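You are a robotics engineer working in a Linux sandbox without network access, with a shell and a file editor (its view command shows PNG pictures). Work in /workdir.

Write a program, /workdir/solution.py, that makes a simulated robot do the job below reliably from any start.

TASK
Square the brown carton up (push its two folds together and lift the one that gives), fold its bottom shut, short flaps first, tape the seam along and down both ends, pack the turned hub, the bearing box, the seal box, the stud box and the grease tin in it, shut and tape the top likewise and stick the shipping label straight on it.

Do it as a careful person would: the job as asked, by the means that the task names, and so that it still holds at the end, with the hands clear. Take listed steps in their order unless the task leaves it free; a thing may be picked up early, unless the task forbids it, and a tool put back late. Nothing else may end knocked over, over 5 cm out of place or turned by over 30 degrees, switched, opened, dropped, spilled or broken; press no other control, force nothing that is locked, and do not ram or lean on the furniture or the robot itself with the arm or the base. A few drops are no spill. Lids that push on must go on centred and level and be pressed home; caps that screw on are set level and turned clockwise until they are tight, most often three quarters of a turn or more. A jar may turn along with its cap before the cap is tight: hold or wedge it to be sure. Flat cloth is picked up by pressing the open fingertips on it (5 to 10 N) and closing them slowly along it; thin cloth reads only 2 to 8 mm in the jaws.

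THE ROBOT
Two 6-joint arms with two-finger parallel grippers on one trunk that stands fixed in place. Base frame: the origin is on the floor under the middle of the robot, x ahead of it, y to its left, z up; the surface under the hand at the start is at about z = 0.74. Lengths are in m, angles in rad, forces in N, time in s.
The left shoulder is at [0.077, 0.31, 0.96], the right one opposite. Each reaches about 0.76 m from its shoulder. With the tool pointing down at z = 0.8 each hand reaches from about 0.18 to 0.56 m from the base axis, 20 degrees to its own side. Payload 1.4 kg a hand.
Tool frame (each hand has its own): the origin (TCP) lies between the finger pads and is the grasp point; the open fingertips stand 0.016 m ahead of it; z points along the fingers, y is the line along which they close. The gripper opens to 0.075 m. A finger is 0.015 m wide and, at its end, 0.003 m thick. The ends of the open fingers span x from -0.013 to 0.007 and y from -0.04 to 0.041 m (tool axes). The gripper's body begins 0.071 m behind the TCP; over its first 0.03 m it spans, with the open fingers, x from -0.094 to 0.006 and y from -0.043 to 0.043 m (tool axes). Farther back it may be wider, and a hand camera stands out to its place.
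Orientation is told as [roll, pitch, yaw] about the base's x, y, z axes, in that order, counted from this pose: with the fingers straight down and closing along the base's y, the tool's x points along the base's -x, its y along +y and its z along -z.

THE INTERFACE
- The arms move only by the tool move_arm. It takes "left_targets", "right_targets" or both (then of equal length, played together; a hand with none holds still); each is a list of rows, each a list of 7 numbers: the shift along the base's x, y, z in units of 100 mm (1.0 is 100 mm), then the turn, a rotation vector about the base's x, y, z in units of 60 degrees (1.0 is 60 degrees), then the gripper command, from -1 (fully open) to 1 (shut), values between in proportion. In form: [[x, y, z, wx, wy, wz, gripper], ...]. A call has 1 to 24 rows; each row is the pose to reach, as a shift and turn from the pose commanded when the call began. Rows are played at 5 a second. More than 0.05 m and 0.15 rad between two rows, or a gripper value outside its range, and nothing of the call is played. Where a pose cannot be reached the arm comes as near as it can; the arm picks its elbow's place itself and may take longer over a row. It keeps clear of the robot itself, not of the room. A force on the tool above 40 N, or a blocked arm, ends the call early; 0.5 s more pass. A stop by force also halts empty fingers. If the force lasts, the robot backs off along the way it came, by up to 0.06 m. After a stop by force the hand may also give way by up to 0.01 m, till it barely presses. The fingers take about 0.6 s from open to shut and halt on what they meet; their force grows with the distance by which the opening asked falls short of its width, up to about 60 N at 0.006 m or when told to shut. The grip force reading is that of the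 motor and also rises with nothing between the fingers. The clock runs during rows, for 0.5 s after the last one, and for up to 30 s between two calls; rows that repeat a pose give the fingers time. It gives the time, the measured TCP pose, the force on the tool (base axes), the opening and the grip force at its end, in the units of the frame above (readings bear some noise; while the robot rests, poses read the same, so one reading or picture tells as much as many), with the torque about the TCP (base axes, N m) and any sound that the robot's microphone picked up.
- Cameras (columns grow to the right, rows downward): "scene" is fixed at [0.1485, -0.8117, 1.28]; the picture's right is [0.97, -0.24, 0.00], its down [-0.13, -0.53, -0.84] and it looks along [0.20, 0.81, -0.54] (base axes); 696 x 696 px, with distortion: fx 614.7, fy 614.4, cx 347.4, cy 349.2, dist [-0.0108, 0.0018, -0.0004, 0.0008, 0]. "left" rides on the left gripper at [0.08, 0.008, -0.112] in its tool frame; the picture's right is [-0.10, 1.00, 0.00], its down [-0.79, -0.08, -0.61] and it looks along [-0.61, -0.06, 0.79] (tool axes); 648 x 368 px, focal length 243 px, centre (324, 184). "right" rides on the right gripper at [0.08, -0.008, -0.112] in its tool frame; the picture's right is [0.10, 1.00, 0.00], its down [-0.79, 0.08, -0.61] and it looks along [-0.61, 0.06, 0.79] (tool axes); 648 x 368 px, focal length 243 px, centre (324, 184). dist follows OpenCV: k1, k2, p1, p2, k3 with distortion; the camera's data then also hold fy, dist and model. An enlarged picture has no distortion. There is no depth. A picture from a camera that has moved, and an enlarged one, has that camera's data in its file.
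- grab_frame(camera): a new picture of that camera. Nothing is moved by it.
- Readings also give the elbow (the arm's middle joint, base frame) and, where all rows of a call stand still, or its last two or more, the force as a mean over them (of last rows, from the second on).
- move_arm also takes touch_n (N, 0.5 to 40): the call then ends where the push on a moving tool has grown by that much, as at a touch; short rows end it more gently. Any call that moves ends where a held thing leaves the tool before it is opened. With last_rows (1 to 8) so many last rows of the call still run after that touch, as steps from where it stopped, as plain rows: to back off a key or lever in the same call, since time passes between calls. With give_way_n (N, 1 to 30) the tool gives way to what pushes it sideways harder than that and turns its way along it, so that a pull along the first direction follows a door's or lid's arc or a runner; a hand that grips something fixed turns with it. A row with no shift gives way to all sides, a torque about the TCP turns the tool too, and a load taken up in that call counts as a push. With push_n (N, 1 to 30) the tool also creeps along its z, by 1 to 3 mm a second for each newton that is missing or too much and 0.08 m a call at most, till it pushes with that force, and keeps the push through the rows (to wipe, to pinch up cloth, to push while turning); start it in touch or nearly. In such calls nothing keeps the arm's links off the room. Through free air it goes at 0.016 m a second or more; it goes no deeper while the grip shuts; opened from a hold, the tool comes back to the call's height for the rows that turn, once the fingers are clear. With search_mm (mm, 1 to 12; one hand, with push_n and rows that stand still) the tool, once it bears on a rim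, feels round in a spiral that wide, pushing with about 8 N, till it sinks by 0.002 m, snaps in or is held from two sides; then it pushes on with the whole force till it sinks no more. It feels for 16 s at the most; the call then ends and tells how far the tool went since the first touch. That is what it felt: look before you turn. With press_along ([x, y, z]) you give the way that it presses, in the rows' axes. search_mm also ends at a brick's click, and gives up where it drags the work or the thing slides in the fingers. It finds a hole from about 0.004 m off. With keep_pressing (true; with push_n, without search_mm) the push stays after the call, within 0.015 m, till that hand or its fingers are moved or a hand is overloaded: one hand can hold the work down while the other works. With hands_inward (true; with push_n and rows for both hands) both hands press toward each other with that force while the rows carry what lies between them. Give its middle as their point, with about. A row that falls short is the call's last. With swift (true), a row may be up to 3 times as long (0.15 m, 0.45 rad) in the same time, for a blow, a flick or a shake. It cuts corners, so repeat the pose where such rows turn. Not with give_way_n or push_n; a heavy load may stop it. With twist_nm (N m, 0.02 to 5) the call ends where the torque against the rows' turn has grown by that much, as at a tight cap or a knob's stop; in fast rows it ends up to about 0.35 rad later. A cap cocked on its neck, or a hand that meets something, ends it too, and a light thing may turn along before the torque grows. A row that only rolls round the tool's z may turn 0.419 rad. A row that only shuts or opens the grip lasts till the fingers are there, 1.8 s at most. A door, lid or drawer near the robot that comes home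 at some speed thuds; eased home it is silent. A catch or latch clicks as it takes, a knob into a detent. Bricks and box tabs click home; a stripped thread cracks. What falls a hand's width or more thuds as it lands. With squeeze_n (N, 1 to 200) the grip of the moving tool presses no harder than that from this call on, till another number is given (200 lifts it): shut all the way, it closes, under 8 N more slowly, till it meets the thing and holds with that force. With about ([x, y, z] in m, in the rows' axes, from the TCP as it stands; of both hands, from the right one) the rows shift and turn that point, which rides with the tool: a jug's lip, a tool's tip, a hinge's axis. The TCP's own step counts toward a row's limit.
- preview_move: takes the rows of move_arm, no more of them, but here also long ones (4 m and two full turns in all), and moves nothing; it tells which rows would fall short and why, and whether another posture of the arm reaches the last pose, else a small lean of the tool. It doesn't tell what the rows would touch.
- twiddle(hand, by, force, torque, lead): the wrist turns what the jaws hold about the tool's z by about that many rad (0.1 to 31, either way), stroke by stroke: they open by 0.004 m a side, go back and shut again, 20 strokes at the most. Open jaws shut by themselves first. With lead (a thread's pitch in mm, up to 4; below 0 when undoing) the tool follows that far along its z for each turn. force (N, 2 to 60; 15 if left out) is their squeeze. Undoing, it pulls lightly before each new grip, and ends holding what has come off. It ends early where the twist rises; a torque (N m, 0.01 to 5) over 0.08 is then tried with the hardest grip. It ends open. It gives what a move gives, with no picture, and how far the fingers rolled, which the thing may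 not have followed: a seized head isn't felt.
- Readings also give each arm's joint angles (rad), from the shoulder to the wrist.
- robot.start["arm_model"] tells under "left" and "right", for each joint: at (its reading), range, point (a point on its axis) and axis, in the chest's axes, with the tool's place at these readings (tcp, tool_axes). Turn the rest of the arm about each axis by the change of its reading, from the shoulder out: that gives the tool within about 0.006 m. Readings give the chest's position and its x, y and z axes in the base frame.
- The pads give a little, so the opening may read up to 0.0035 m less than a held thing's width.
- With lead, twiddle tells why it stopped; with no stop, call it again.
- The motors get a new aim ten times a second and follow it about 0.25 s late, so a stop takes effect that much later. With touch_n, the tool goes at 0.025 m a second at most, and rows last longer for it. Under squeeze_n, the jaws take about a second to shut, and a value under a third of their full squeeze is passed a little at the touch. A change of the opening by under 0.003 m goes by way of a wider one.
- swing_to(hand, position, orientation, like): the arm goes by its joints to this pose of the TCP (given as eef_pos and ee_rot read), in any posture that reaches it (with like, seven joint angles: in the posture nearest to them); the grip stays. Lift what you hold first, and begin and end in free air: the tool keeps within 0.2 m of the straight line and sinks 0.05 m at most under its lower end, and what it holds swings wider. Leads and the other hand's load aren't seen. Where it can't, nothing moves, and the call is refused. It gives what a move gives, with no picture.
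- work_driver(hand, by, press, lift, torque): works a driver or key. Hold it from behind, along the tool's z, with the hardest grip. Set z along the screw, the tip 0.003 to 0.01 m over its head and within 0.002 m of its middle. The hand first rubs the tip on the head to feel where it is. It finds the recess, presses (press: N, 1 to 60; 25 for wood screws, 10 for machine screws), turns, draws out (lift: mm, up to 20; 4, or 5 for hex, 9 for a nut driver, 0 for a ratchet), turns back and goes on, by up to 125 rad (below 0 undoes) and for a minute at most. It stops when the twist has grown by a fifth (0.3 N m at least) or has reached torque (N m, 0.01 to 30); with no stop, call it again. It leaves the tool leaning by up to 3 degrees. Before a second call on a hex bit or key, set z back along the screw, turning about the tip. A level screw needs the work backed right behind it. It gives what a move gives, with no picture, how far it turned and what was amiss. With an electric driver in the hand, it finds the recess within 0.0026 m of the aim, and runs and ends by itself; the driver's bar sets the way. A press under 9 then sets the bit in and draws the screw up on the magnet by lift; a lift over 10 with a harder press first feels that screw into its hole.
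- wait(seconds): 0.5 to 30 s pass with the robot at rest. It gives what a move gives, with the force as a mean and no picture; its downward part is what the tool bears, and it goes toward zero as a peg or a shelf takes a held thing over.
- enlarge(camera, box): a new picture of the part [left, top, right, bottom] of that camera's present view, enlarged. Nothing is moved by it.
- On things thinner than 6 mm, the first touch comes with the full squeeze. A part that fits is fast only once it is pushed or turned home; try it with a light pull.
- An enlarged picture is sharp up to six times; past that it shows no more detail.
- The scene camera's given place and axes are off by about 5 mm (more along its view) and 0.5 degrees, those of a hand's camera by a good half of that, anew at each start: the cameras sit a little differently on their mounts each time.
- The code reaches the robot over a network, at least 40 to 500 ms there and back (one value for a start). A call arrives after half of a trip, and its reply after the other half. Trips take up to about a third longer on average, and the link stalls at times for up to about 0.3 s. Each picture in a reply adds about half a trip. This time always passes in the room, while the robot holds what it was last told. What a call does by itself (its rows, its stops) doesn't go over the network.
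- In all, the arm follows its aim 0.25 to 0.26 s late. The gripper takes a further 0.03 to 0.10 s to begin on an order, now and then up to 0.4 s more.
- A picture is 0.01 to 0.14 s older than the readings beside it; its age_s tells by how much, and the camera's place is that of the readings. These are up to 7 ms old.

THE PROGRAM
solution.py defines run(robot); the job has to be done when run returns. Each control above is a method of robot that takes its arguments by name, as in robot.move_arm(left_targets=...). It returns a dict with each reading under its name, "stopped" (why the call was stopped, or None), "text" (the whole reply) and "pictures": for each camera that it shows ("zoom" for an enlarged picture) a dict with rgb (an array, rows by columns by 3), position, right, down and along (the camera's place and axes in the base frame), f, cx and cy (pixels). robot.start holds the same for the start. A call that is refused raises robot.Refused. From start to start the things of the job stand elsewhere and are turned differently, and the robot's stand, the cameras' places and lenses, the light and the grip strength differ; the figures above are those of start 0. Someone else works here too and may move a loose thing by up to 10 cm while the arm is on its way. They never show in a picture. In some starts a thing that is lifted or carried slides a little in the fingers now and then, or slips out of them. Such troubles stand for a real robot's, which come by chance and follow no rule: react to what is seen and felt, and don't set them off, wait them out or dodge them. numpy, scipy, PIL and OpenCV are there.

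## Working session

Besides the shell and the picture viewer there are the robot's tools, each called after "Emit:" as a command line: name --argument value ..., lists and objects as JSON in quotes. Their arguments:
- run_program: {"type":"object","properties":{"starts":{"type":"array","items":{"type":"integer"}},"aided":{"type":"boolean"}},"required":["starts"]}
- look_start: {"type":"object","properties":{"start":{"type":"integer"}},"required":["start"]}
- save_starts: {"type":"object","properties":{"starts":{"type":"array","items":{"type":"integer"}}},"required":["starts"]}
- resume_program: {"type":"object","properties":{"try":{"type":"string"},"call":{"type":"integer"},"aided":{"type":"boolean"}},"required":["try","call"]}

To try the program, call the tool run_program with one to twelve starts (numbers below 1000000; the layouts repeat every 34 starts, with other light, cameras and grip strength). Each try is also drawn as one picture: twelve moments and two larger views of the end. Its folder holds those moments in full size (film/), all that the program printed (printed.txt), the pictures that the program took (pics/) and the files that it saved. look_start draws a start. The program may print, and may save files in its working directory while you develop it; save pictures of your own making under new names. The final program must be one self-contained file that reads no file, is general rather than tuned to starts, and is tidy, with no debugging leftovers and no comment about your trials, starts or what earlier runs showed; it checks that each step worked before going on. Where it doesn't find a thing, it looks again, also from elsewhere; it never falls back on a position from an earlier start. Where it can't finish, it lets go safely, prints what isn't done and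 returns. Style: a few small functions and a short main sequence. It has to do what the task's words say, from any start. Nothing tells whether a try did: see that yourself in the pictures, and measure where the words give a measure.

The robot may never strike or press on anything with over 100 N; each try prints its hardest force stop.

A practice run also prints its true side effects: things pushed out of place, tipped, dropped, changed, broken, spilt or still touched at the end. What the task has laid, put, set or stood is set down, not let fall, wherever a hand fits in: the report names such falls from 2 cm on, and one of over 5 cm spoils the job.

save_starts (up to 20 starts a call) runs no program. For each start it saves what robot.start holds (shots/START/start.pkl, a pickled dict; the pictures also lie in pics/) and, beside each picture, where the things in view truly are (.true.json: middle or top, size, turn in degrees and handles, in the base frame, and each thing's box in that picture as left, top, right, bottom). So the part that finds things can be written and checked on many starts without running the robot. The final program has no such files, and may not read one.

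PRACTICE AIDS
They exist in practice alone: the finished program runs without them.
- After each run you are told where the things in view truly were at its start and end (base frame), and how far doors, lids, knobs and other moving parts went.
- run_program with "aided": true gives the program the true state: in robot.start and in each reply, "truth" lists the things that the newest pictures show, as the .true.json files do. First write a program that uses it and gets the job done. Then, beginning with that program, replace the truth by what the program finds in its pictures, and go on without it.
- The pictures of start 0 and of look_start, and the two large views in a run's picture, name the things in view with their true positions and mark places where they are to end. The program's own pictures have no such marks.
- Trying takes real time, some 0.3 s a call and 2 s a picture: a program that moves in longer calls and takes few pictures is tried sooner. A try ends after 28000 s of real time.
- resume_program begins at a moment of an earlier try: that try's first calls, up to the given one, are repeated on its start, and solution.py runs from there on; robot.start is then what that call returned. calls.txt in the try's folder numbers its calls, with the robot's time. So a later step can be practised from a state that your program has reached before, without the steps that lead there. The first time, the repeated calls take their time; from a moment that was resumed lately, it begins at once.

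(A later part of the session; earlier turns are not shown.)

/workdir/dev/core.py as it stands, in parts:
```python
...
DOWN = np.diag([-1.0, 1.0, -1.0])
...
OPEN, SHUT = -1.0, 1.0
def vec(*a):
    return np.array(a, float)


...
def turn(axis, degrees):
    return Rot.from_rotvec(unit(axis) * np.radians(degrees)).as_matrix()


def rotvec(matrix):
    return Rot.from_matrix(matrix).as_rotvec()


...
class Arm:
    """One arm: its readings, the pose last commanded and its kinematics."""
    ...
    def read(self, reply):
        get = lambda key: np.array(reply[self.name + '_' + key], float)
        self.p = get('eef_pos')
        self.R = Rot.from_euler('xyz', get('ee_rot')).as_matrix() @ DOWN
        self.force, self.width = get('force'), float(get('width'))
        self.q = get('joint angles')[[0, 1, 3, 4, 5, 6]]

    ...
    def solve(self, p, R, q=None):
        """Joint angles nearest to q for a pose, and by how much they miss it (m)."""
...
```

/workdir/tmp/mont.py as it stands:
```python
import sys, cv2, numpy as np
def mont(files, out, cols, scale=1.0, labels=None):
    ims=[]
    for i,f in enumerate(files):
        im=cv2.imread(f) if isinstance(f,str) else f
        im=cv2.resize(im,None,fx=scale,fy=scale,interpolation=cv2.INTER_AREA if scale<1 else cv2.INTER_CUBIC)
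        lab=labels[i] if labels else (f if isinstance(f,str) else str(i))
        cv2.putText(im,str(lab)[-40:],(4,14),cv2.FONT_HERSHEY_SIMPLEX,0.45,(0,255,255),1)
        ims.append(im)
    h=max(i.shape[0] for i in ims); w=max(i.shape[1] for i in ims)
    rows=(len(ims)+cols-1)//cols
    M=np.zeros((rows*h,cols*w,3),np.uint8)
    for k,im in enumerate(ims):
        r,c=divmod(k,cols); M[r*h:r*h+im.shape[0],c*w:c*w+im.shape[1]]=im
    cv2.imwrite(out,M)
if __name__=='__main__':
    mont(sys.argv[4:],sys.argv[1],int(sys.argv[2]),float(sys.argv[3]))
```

```bash
cd /workdir; cat >> dev/core.py <<'EOF'


class Camera:
    """A picture with the place of the camera that took it."""

    def __init__(self, picture):
        self.rgb = np.asarray(picture['rgb'])
        self.at = np.array(picture['position'], float)
        axes = np.array([picture[k] for k in ('right', 'down', 'along')], float).T
        self.R = Rot.from_matrix(axes).as_matrix()
        self.K = np.array([[picture['f'], 0, picture['cx']],
                           [0, picture.get('fy', picture['f']), picture['cy']], [0, 0, 1.0]])
        self.dist = np.array(picture.get('dist', np.zeros(5)), float)

    def project(self, points):
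        points = np.asarray(points, float)
        c = (points.reshape(-1, 3) - self.at) @ self.R
        x, y = (c[:, :2] / np.maximum(c[:, 2:], 1e-4)).T
        k1, k2, p1, p2, k3 = self.dist
        r2 = np.minimum(x * x + y * y, 4.0)
        gain = 1 + r2 * (k1 + r2 * (k2 + r2 * k3))
        u = x * gain + 2 * p1 * x * y + p2 * (r2 + 2 * x * x)
        v = y * gain + p1 * (r2 + 2 * y * y) + 2 * p2 * x * y
        uv = np.c_[u, v] * np.diag(self.K)[:2] + self.K[:2, 2] - 0.5
        return uv.reshape(points.shape[:-1] + (2,))

    def rays(self, pixels):
        pixels = np.asarray(pixels, float).reshape(-1, 1, 2) + 0.5
        flat = cv2.undistortPoints(pixels, self.K, self.dist).reshape(-1, 2)
        return np.c_[flat, np.ones(len(flat))] @ self.R.T

    def on_plane(self, pixels, z):
        rays = self.rays(pixels)
        return self.at + rays * ((z - self.at[2]) / rays[:, 2])[:, None]
EOF
cat > dev/util.py <<'EOF'
import sys,pickle,json,glob,os
sys.path.insert(0,'/workdir/dev'); sys.path.insert(0,'/workdir/tmp')
import numpy as np, cv2
from mont import mont
np.set_printoptions(precision=3,suppress=True,linewidth=160)
def loadpic(png):
    d=json.load(open(png[:-4]+'.json')); d['rgb']=cv2.imread(png)[:,:,::-1].copy(); return d
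def start(i): return pickle.load(open(f'/workdir/shots/{i}/start.pkl','rb'))
def truth(i):
    th={}
    for c in ['scene','left','right']:
        for t in json.load(open(f'/workdir/shots/{i}/pics/000_{c}.true.json'))['things']: th[t['name']]=t
    return th
def topdown(cam,z=0.74,x=(0.1,0.9),y=(-0.85,0.5),res=0.002):
    xs=np.arange(x[1],x[0],-res); ys=np.arange(y[1],y[0],-res)
    P=np.stack(list(np.meshgrid(xs,ys,indexing='ij'))+[np.full((len(xs),len(ys)),z)],-1)
    uv=cam.project(P).astype(np.float32)
    return cv2.remap(cam.rgb[:,:,::-1].copy(),uv[...,0],uv[...,1],cv2.INTER_LINEAR)
EOF
cat > tmp/t.py <<'EOF'
import sys; sys.path.insert(0,'dev')
from util import *; from core import *
ims=[];labs=[]
for i in range(34):
    s=start(i); res=0.0036
    im=topdown(Camera(s['pictures']['scene']),res=res)
    px=lambda x,y:(int((0.5-y)/res),int((0.9-x)/res))
    for y in (-0.3,0.3): cv2.circle(im,px(0.06,y),int(0.49/res),(0,255,0),1)
    for x in np.arange(0.2,0.9,0.1):
        for y in np.arange(-0.8,0.5,0.1): cv2.circle(im,px(x,y),1,(255,255,255) if abs(y)>0.01 else (0,0,255),-1)
    ims.append(im); labs.append(i)
mont(ims,'tmp/m1.png',5,1,labs)
EOF
python3 tmp/t.py
```

```text
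(no output)
```

View /workdir/tmp/m1.png

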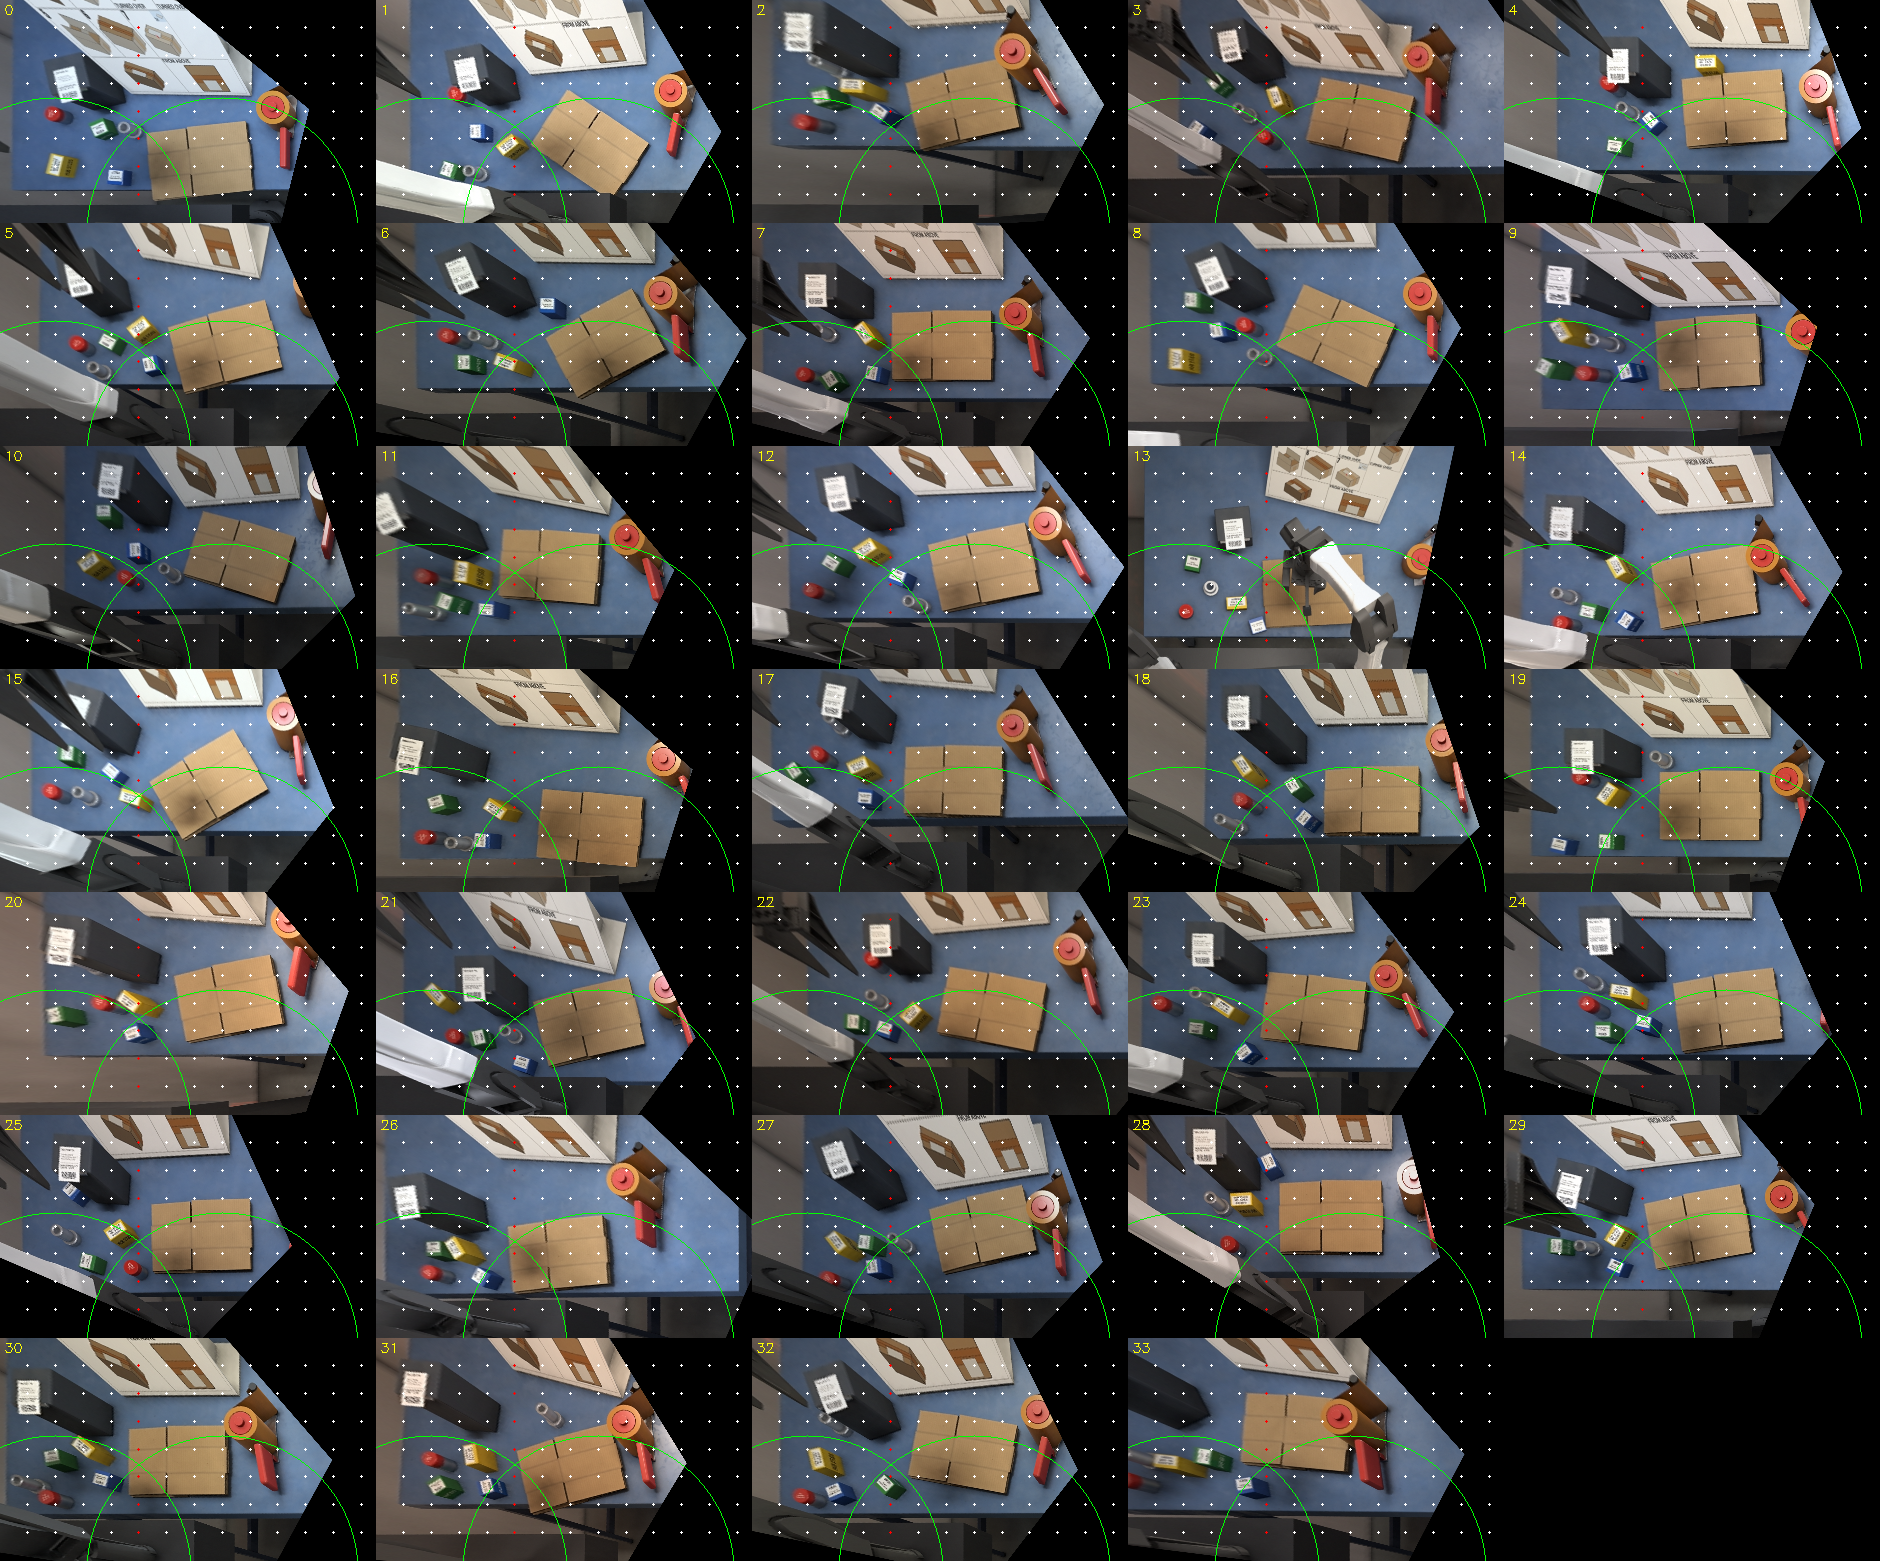

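```bash
cd /workdir; cat > dev/rig.py <<'EOF'


def blend(a, b, share):
    """The pose that share of the way from pose a to pose b."""
    return (a[0] + share * (b[0] - a[0]),
            Rot.from_rotvec(share * rotvec(b[1] @ a[1].T)).as_matrix() @ a[1])


class Rig:
    """Both arms and the cameras."""

    def __init__(self, robot):
        self.robot = robot
        self.left, self.right = Arm('left', robot.start), Arm('right', robot.start)
        self.arms = (self.left, self.right)
        self.reply = robot.start

    def note(self, reply):
        self.reply = reply
        for arm in self.arms:
            arm.read(reply)
        return reply

    def look(self, camera):
        return Camera(self.robot.grab_frame(camera=camera)['pictures'][camera])

    def zoom(self, camera, box):
        return Camera(self.robot.enlarge(camera=camera, box=[int(v) for v in box])['pictures']['zoom'])

    def rows(self, steps, **options):
        """Play rows of (place, axes, grip) for one or both arms; tells why it stopped, if it did."""
        count = len(next(iter(steps.values())))
        for first in range(0, count, 24):
            targets = {arm.name + '_targets': [
                [*((p - arm.aim_p) * 10).tolist(), *(rotvec(R @ arm.aim_R.T) / np.radians(60)).tolist(), grip]
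                for p, R, grip in part[first:first + 24]] for arm, part in steps.items()}
            reply = self.note(self.robot.move_arm(**targets, **options))
            for arm, part in steps.items():
                arm.aim_p, arm.aim_R, arm.grip = part[first:first + 24][-1]
                short = any(key.startswith(arm.name + ' hand') and 'reach' in key for key in reply)
                self.trace(arm, reply, count)
                if reply['stopped'] or short:
                    arm.aim_p, arm.aim_R = arm.p.copy(), arm.R.copy()
            if reply['stopped']:
                return reply['stopped']
        return None

    def trace(self, arm, reply, count): pass  # DEV

    def follow(self, paths, speed=0.2, spin=0.7, hold=0, **options):
        """Move arms together through equally many poses (place, axes[, grip]) each."""
        steps = {arm: [] for arm in paths}
        last = {arm: (arm.aim_p, arm.aim_R, arm.grip) for arm in paths}
        for poses in zip(*paths.values()):
            legs = dict(zip(paths, poses))
            count = max(int(np.ceil(max(np.linalg.norm(to[0] - last[arm][0]) * 5 / speed,
                                        np.linalg.norm(rotvec(to[1] @ last[arm][1].T)) * 5 / spin, 0.5)))
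                        for arm, to in legs.items())
            for arm, to in legs.items():
                grip = to[2] if len(to) > 2 else last[arm][2]
                steps[arm] += [(*blend(last[arm], to, (k + 1) / count), grip) for k in range(count)]
                last[arm] = steps[arm][-1]
        for arm in steps:
            steps[arm] += [last[arm]] * hold
        return self.rows(steps, **options)

    def go(self, arm, p=None, R=None, grip=None, **options):
        return self.follow({arm: [(arm.aim_p if p is None else p, arm.aim_R if R is None else R,
                                   arm.grip if grip is None else grip)]}, **options)

    def shift(self, arm, by, **options):
        return self.go(arm, arm.aim_p + by, **options)

    def settle(self, *arms, within=0.0015, tries=3):
        """Take out sag and friction, so that arms in free air stand where they were sent."""
        for _ in range(tries):
            off = [arm for arm in arms if np.linalg.norm(arm.aim_p - arm.p) > within
                   or np.linalg.norm(rotvec(arm.aim_R @ arm.R.T)) > 0.025]
            if not off:
                return
            wanted = {arm: [(arm.aim_p, arm.aim_R)] for arm in off}
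            for arm in off:
                arm.aim_p, arm.aim_R = arm.p.copy(), arm.R.copy()
            self.follow(wanted)


def facing(heading, lean, roll=0.0):
    """Tool axes: fingers leaning from straight down toward a heading, rolled about themselves (degrees)."""
    return turn(Z, heading) @ turn(Y, -lean) @ turn(Z, roll) @ DOWN
EOF
cat > dev/dbg.py <<'EOF'


# ---- development only ----
import os, time, json, pickle
np.set_printoptions(precision=3, suppress=True, linewidth=200)
VERBOSE = True
_log = open('trace.txt', 'a')
def log(*a):
    print(*a, file=_log, flush=True)
def _trace(self, arm, reply, count):
    extra = [k + ':' + str(reply[k])[:80] for k in reply if not k.startswith(('left_', 'right_', 'chest')) and k not in ('truth', 'pictures', 'text', 'time', 'stopped') and 'joints allow' not in k]
    log(arm.name[0].upper(), 't%.1f' % reply['time'], 'n', count, 'aim', arm.aim_p.round(3), 'err', ((arm.p - arm.aim_p) * 1000).round(1),
        'deg', np.degrees(rotvec(arm.R @ arm.aim_R.T)).round(1), 'F', arm.force, 'w %.4f' % arm.width, 'q', arm.q.round(2), reply['stopped'] or '', *extra)
Rig.trace = _trace
def things(rig, *cams):
    out = {}
    for c in cams or ('scene',):
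        r = rig.robot.grab_frame(camera=c)
        for t in r.get('truth', []):
            out[t['name'].replace('brown carton ', '')] = t
    return out
def state(rig, tag='', *cams):
    t = things(rig, *cams)
    c = t.get('brown carton', {})
    log('##', tag, 'front', c.get('centre'), 'yaw', c.get('yaw'), 'tilt', c.get('tilt'), ' '.join('%s=%s' % (''.join(w[0] for w in k.split()), v['now']) for k, v in sorted(t.items()) if 'now' in v))
    return t
def zoom_at(rig, name, cam, p, size):
    uv = cam.project(p); r = size / 2 * cam.K[0, 0] / np.linalg.norm(p - cam.at)
    h, w = cam.rgb.shape[:2]; rx = r * w / h
    x0 = int(np.clip(uv[0] - rx, 0, max(0, w - 2 * rx))); y0 = int(np.clip(uv[1] - r, 0, max(0, h - 2 * r)))
    return rig.zoom(name, [x0, y0, min(w, x0 + 2 * rx), min(h, y0 + 2 * r)])
EOF
cat > mk.sh <<'EOF'
#!/bin/bash
# usage: mk.sh part...   (concatenates dev parts into solution.py)
cd /workdir/dev; cat core.py rig.py dbg.py "$@" > ../solution.py; python3 -m py_compile ../solution.py && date
EOF
chmod +x mk.sh
cat > dev/e.py <<'EOF'
def run(robot):
    rig=Rig(robot); a=rig.right
    G=vec(0.50,-0.516,0.77)
    for p,R,tg,sz in [(vec(0.45,-0.50,0.93),facing(-15,0),vec(0.52,-0.51,0.78),0.2),
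                (vec(0.47,-0.50,0.86),facing(-15,0),vec(0.56,-0.5,0.78),0.12),
                (vec(0.55,-0.36,0.83),facing(-15,10,-75),vec(0.59,-0.5,0.77),0.12),
                (vec(0.56,-0.44,0.85),facing(-15,15,-75),vec(0.59,-0.5,0.77),0.09),
                (vec(0.56,-0.44,0.92),facing(-15,20,0),None,0),
                (vec(0.52,-0.66,0.88),facing(-35,25,110),vec(0.59,-0.5,0.77),0.12),
                (vec(0.63,-0.55,0.88),facing(-25,35,110),vec(0.59,-0.5,0.77),0.12),
                ]:
        log('ik',a.solve(p,R))
        rig.go(a,p,R)
        if tg is None: continue
        c=rig.look('right'); zoom_at(rig,'right',c,tg,sz)
    t=things(rig,'right'); log(t.get('red tape gun'))
    rig.go(a,vec(0.45,-0.5,0.95),facing(0,20))
    for p,R in [(vec(0.3,-0.45,0.85),facing(-33,0)),(vec(0.3,-0.45,0.85),facing(-33,0,-90)),(vec(0.3,-0.45,0.85),facing(-33,0,90))]:
        rig.go(a,p,R); rig.settle(a)
        c=rig.look('scene'); zoom_at(rig,'scene',c,a.p+vec(0,0,0.07),0.25)
EOF
./mk.sh e.py
```

```text
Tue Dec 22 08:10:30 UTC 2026
```

Emit:
run_program --starts '[7]' --aided true

```text
start 7: the program ran to its end; ended at 31 s after 32 calls; force stops 0; side effects: none; picture: runs/005_start7/film.png
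truly, at the start (base frame, m): brown carton middle [0.45, -0.125, 0.742], turned -90.0 degrees; turned hub middle [0.49, 0.199, 0.755], turned 74.0 degrees; brown carton inside top [0.41, -0.125, 0.818], turned -90.0 degrees; bearing box middle [0.346, 0.024, 0.75], turned 169.0 degrees; seal box middle [0.321, 0.172, 0.751], turned 34.0 degrees; stud box middle [0.478, 0.04, 0.754], turned -144.0 degrees; grease tin middle [0.338, 0.253, 0.753], turned -25.0 degrees; shipping label middle [0.568, 0.11, 0.815], turned -90.0 degrees; brown carton left bottom flap middle [0.37, -0.095, 0.748], turned to 0.0 degrees (shut 90.0, open 0.0); brown carton front bottom flap middle [0.366, -0.125, 0.742], turned to 0.0 degrees (shut 90.0, open 0.0); brown carton left wall middle [0.45, -0.095, 0.748], turned to 2.0 degrees (shut 90.0, open 0.0); brown carton back bottom flap middle [0.366, -0.275, 0.751], turned to 0.0 degrees (shut 90.0, open 0.0); brown carton right bottom flap middle [0.37, -0.305, 0.744], turned to -0.0 degrees (shut 90.0, open 0.0); brown carton back wall middle [0.45, -0.275, 0.751], turned to 178.0 degrees (shut 90.0, open 0.0); brown carton left top flap middle [0.53, -0.095, 0.748], turned to 0.0 degrees (shut 90.0, open 0.0); brown carton front top flap middle [0.534, -0.125, 0.742], turned to 0.0 degrees (shut 90.0, open 0.0)
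truly, at the end (base frame, m): brown carton middle [0.45, -0.125, 0.742], turned -90.0 degrees; turned hub middle [0.49, 0.199, 0.755], turned 74.0 degrees; brown carton inside top [0.41, -0.125, 0.818], turned -90.0 degrees; bearing box middle [0.346, 0.024, 0.75], turned 169.0 degrees; seal box middle [0.321, 0.172, 0.751], turned 34.0 degrees; stud box middle [0.478, 0.04, 0.754], turned -144.0 degrees; grease tin middle [0.338, 0.253, 0.753], turned -25.0 degrees; shipping label middle [0.568, 0.11, 0.815], turned -90.0 degrees; brown carton right bottom flap middle [0.37, -0.305, 0.744], turned to -0.0 degrees (shut 90.0, open 0.0); brown carton back bottom flap middle [0.366, -0.275, 0.751], turned to 0.0 degrees (shut 90.0, open 0.0); red tape gun middle [0.484, -0.516, 0.769], turned 10.0 degrees; brown carton right wall middle [0.45, -0.305, 0.744], turned to 2.0 degrees (shut 90.0, open 0.0); brown carton back wall middle [0.45, -0.275, 0.751], turned to 178.0 degrees (shut 90.0, open 0.0); brown carton right top flap middle [0.53, -0.305, 0.744], turned to -0.0 degrees (shut 90.0, open 0.0); brown carton back top flap middle [0.534, -0.275, 0.751], turned to 0.0 degrees (shut 90.0, open 0.0); brown carton front bottom flap middle [0.366, -0.125, 0.742], turned to 0.0 degrees (shut 90.0, open 0.0)
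truly, parts that move: brown carton left bottom flap turns from 90 (shut) to 0 (open) degrees: 0 at the start, 0 to 0 on the way, 0 at the end; brown carton front bottom flap turns from 90 (shut) to 0 (open) degrees: 0 at the start, 0 to 0 on the way, 0 at the end; brown carton left wall turns from 90 (shut) to 0 (open) degrees: 2 at the start, 2 to 2 on the way, 2 at the end; brown carton back bottom flap turns from 90 (shut) to 0 (open) degrees: 0 at the start, 0 to 0 on the way, 0 at the end; brown carton right bottom flap turns from 90 (shut) to 0 (open) degrees: -0 at the start, -0 to -0 on the way, -0 at the end; brown carton back wall turns from 90 (shut) to 0 (open) degrees: 178 at the start, 178 to 178 on the way, 178 at the end; brown carton left top flap turns from 90 (shut) to 0 (open) degrees: 0 at the start, 0 to 0 on the way, 0 at the end; brown carton front top flap turns from 90 (shut) to 0 (open) degrees: 0 at the start, 0 to 0 on the way, 0 at the end
```

```bash
cd /workdir; d=$(ls -d runs/* | tail -1); cat $d/trace.txt; python3 tmp/mont.py tmp/m1.png 3 0.95 $d/pics/*zoom.png
```

```text
ik (array([-0.455,  0.96 ,  0.616,  1.536,  1.571, -0.193]), 0.00951254206346927)
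R t2.8 n 11 aim [ 0.45 -0.5   0.93] err [-1.   0.9  0.9] deg [-0.3 -0.6 -0.1] F [-3.7  3.1 -1.7] w 0.0749 q [-0.45  0.92  0.68  1.52  1.57 -0.19]  right hand out of reach, approached as far as the arm can:row 11 (row 11: joint 4 at its end (1 is at the shoulder); short by 0.006 m and 
ik (array([-0.437,  1.038,  0.749,  1.355,  1.571, -0.175]), 4.1173710845105496e-05)
R t4.0 n 2 aim [ 0.47 -0.5   0.86] err [-3.1  0.3  4.2] deg [-0.1  0.1  0.1] F [-2.3  1.5 -0.2] w 0.0749 q [-0.44  1.02  0.77  1.36  1.57 -0.18] 
ik (array([-0.206,  0.838,  1.246,  0.883,  1.58 ,  1.364]), 6.464998845353529e-05)
R t6.8 n 10 aim [ 0.55 -0.36  0.83] err [-3.9  2.4 -4.7] deg [0.9 0.3 0.5] F [ 2.3 -1.2  0.1] w 0.0749 q [-0.21  0.83  1.27  0.87  1.56  1.36] 
ik (array([-0.361,  0.873,  1.115,  0.892,  1.545,  1.213]), 8.434554913977378e-06)
R t8.2 n 3 aim [ 0.56 -0.44  0.85] err [-0.8  3.1  0.2] deg [0.1 0.  0.1] F [-3.2  2.1  0.4] w 0.0749 q [-0.36  0.86  1.13  0.89  1.54  1.22] 
ik (array([-0.274,  0.917,  0.734,  1.142,  1.567, -0.011]), 3.503895661851874e-05)
R t11.1 n 10 aim [ 0.56 -0.44  0.92] err [-0.8  3.1 -3.1] deg [ 0.3  0.3 -0.3] F [ 3.3 -0.7  1. ] w 0.0749 q [-0.27  0.91  0.76  1.13  1.57  0.  ] 
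ik (array([-0.59 ,  0.857,  1.12 ,  0.728,  1.579, -1.901]), 5.67600158337679e-05)
R t14.1 n 12 aim [ 0.52 -0.66  0.88] err [-4.1  4.9 -5.7] deg [-0.   0.9 -0.2] F [-3.5  1.3  0.3] w 0.0749 q [-0.58  0.84  1.16  0.71  1.59 -1.9 ] 
ik (array([-0.329,  0.912,  1.112,  0.509,  1.632, -1.832]), 4.327609073501235e-05)
R t15.7 n 4 aim [ 0.63 -0.55  0.88] err [-3.4  4.9 -1.8] deg [-0.3  0.4  0.2] F [-0.8  0.2  0.4] w 0.0749 q [-0.32  0.89  1.15  0.49  1.64 -1.83] 
{'name': 'red tape gun', 'centre': [0.484, -0.516, 0.769], 'size': [0.307, 0.125, 0.058], 'yaw': 10.0, 'tilt': 0, 'foot_top_z': [0.74, 0.798], 'handles': [[0.395, -0.549, 0.769]]}
R t19.0 n 12 aim [ 0.45 -0.5   0.95] err [ 1.3  4.1 -3.6] deg [-0.   0.8  0.5] F [ 5. -2.  0.] w 0.0749 q [-0.48  0.52  1.29  1.03  1.42 -0.46] 
R t20.6 n 5 aim [ 0.3  -0.45  0.85] err [-0.8  4.6 -0.1] deg [0.6 0.3 0.3] F [ 2.3 -1.2 -0.7] w 0.0749 q [-0.55  0.33  1.98  0.84  1.56  0.02] 
R t21.3 n 1 aim [ 0.3  -0.45  0.85] err [-0.3  1.2 -0.7] deg [ 0.2  0.  -0. ] F [1.2 0.3 0.2] w 0.0749 q [-0.56  0.33  1.98  0.83  1.57  0.02] 
R t24.6 n 12 aim [ 0.3  -0.45  0.85] err [-1.5  1.  -2.3] deg [0.3 0.7 0.3] F [ 0.   0.7 -0.2] w 0.0749 q [-0.71  0.2   2.16  0.8   1.58  1.43] 
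R t25.3 n 1 aim [ 0.3  -0.45  0.85] err [-0.1  0.  -0.2] deg [-0.1  0.2  0.2] F [-0.9  0.1  0.1] w 0.0749 q [-0.71  0.19  2.16  0.8   1.57  1.43] 
R t30.8 n 23 aim [ 0.3  -0.45  0.85] err [-0.3 -1.1  0.5] deg [ 0.3  0.7 -0.6] F [0.9 0.  0. ] w 0.0749 q [-0.41  0.2   2.14  0.82  1.57 -1.39] 
```

View /workdir/tmp/m1.png

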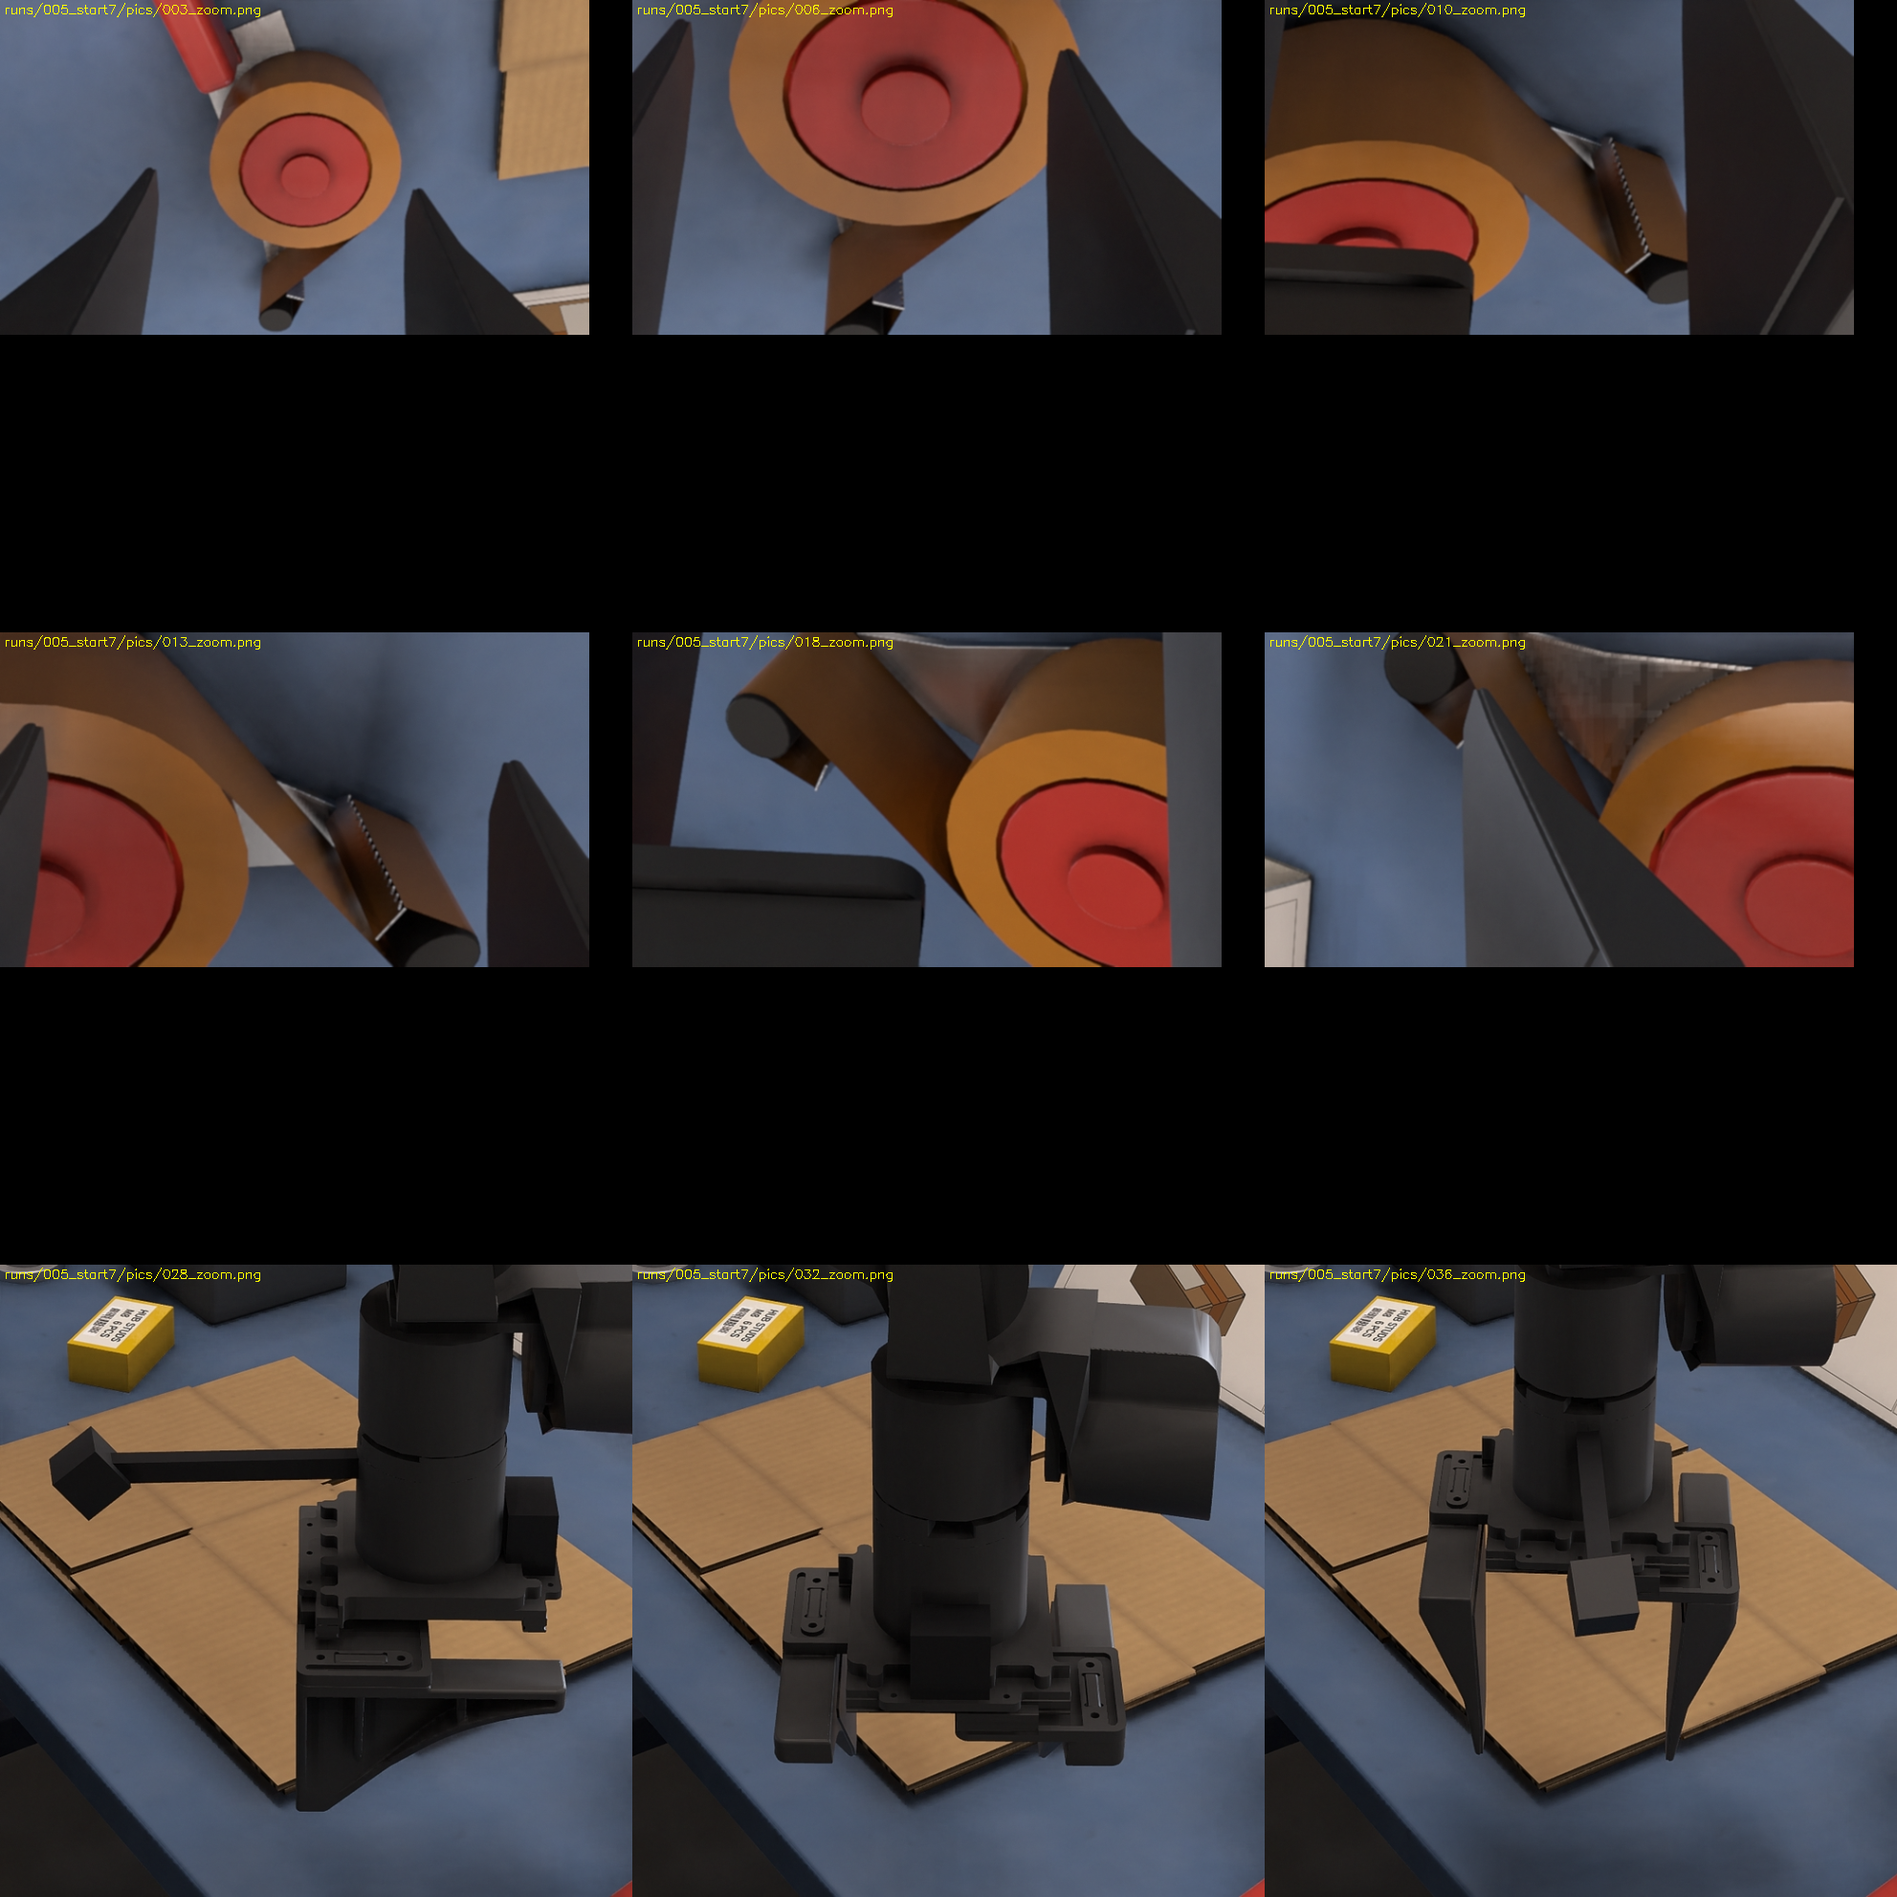

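```bash
cd /workdir; cat > tmp/t.py <<'EOF'
import sys; sys.path.insert(0,'dev')
from util import *; from core import *
ims=[]
def gunview(cam,z,c=vec(0.484,-0.516),yaw=10,res=0.0004):
    us=np.arange(-0.17,0.19,res); vs=np.arange(0.09,-0.09,-res)
    U,V=np.meshgrid(us,vs); a=np.radians(yaw)
    P=np.stack([c[0]+U*np.cos(a)-V*np.sin(a),c[1]+U*np.sin(a)+V*np.cos(a),np.full_like(U,z)],-1)
    uv=cam.project(P).astype(np.float32)
    im=cv2.remap(cam.rgb[:,:,::-1].copy(),uv[...,0],uv[...,1],cv2.INTER_CUBIC)
    im=np.clip((im/255.)**0.7*255,0,255).astype(np.uint8)
    for u in np.arange(-0.16,0.19,0.02):
        for v in np.arange(-0.08,0.09,0.02):
            cv2.circle(im,(int((u+0.17)/res),int((0.09-v)/res)),1 if abs(u)+abs(v)>1e-6 else 3,(255,255,255),-1)
    return im
for f,z in [('runs/003_start7/pics/005_zoom.png',0.794),('runs/003_start7/pics/005_zoom.png',0.742),('runs/005_start7/pics/003_zoom.png',0.794),('runs/005_start7/pics/018_zoom.png',0.794),('runs/005_start7/pics/013_zoom.png',0.794),('runs/004_start7/pics/006_right.png',0.785)]:
    ims.append(gunview(Camera(loadpic(f)),z))
mont(ims,'tmp/m1.png',2,1)
EOF
python3 tmp/t.py
```

```text
(no output)
```

View /workdir/tmp/m1.png

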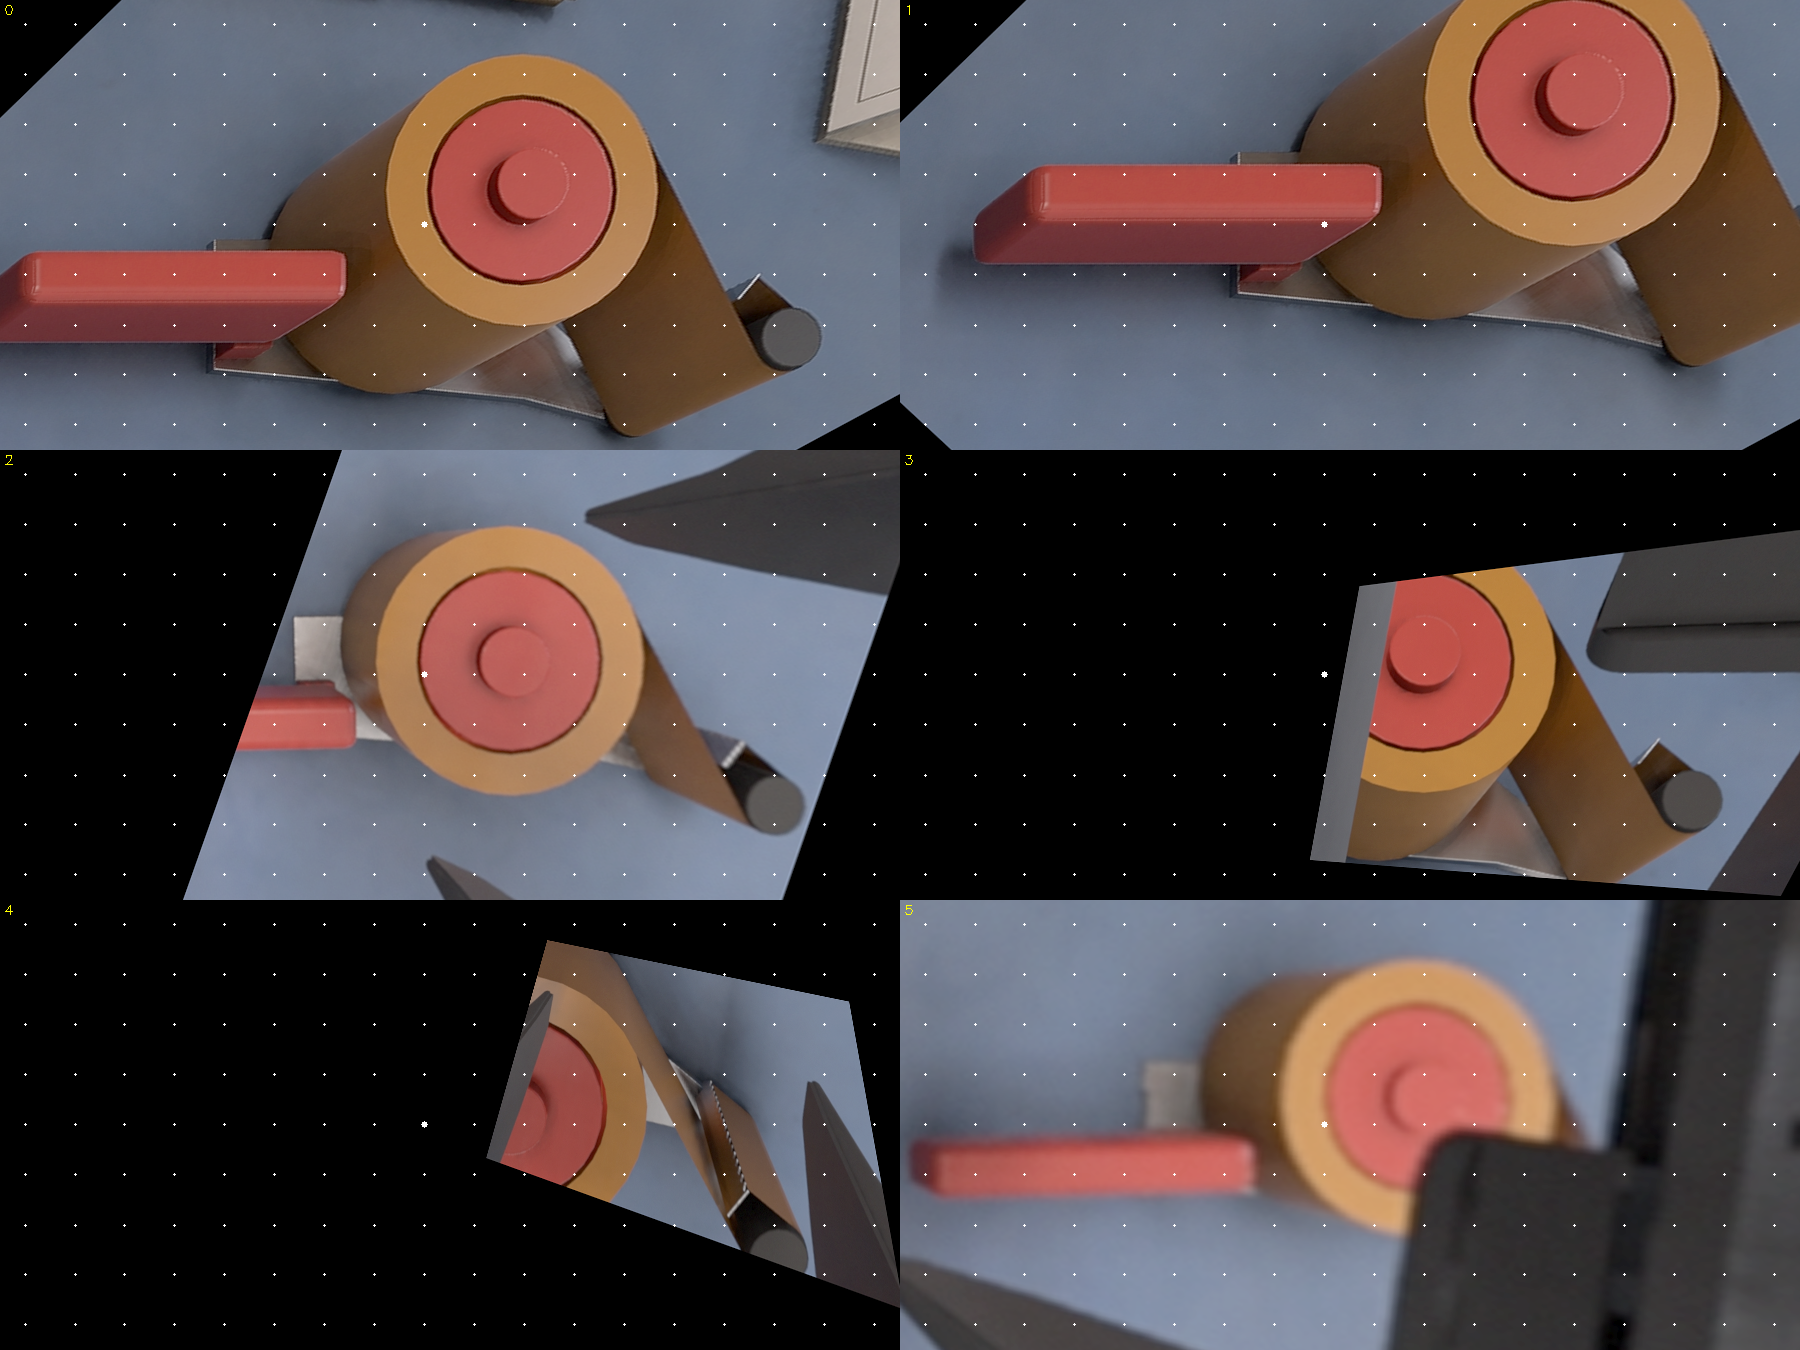

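```bash
cd /workdir
cat > dev/e.py <<'EOF'
def tip(p,R): return p-0.016*R[:,2]
def run(robot):
    rig=Rig(robot); L,Rr=rig.left,rig.right
    RL=facing(-55,30); RR=facing(30,20)
    pl=vec(0.45,-0.005,0.74); pr=vec(0.45,-0.40,0.74)
    rig.follow({L:[(tip(pl+Z*0.12,RL),RL,SHUT),(tip(pl+Z*0.025,RL),RL)],Rr:[(tip(pr+Z*0.12,RR),RR,SHUT),(tip(pr+Z*0.025,RR),RR)]})
    rig.settle(L,Rr)
    rig.look('left'); rig.look('right')
    for k in range(7):
        rig.follow({a:[(a.aim_p-Z*0.005,a.aim_R)] for a in rig.arms})
        log('tips',[(a.p+0.016*a.R[:,2]).round(4) for a in rig.arms])
    rig.follow({a:[(a.aim_p+Z*0.007,a.aim_R)] for a in rig.arms})
    state(rig,'down')
    rig.shift(L,-Y*0.012,speed=0.03)
    for k in range(5):
        rig.shift(Rr,Y*0.008,speed=0.03)
        state(rig,'push')
    p0=Rr.aim_p.copy()
    for ang in (10,20,35,50,65,80,90,100):
        a=np.radians(ang)
        rig.go(Rr,p0+vec(0,0.15*(1-np.cos(a))*0.92,0.135*np.sin(a)),speed=0.05)
        state(rig,'arc%d'%ang)
    rig.shift(Rr,-Y*0.08,speed=0.05); state(rig,'release')
    rig.note(robot.wait(seconds=3)); state(rig,'later')
EOF
./mk.sh e.py; cat > last.sh <<'EOF'
#!/bin/bash
# last.sh [pattern] [cols] [scale]: trace of last run + montage of its pictures
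cd /workdir; d=$(ls -d runs/* | tail -1); echo $d $(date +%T); cat $d/trace.txt 2>/dev/null | cut -c1-${W:-230}; tail -5 $d/printed.txt
[ -n "$1" ] && python3 tmp/mont.py tmp/m1.png ${2:-4} ${3:-0.6} $(ls $d/pics/*.png | grep -v /000_ | grep -E "$1")
exit 0
EOF
chmod +x last.sh
```

```text
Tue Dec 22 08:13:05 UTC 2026
```

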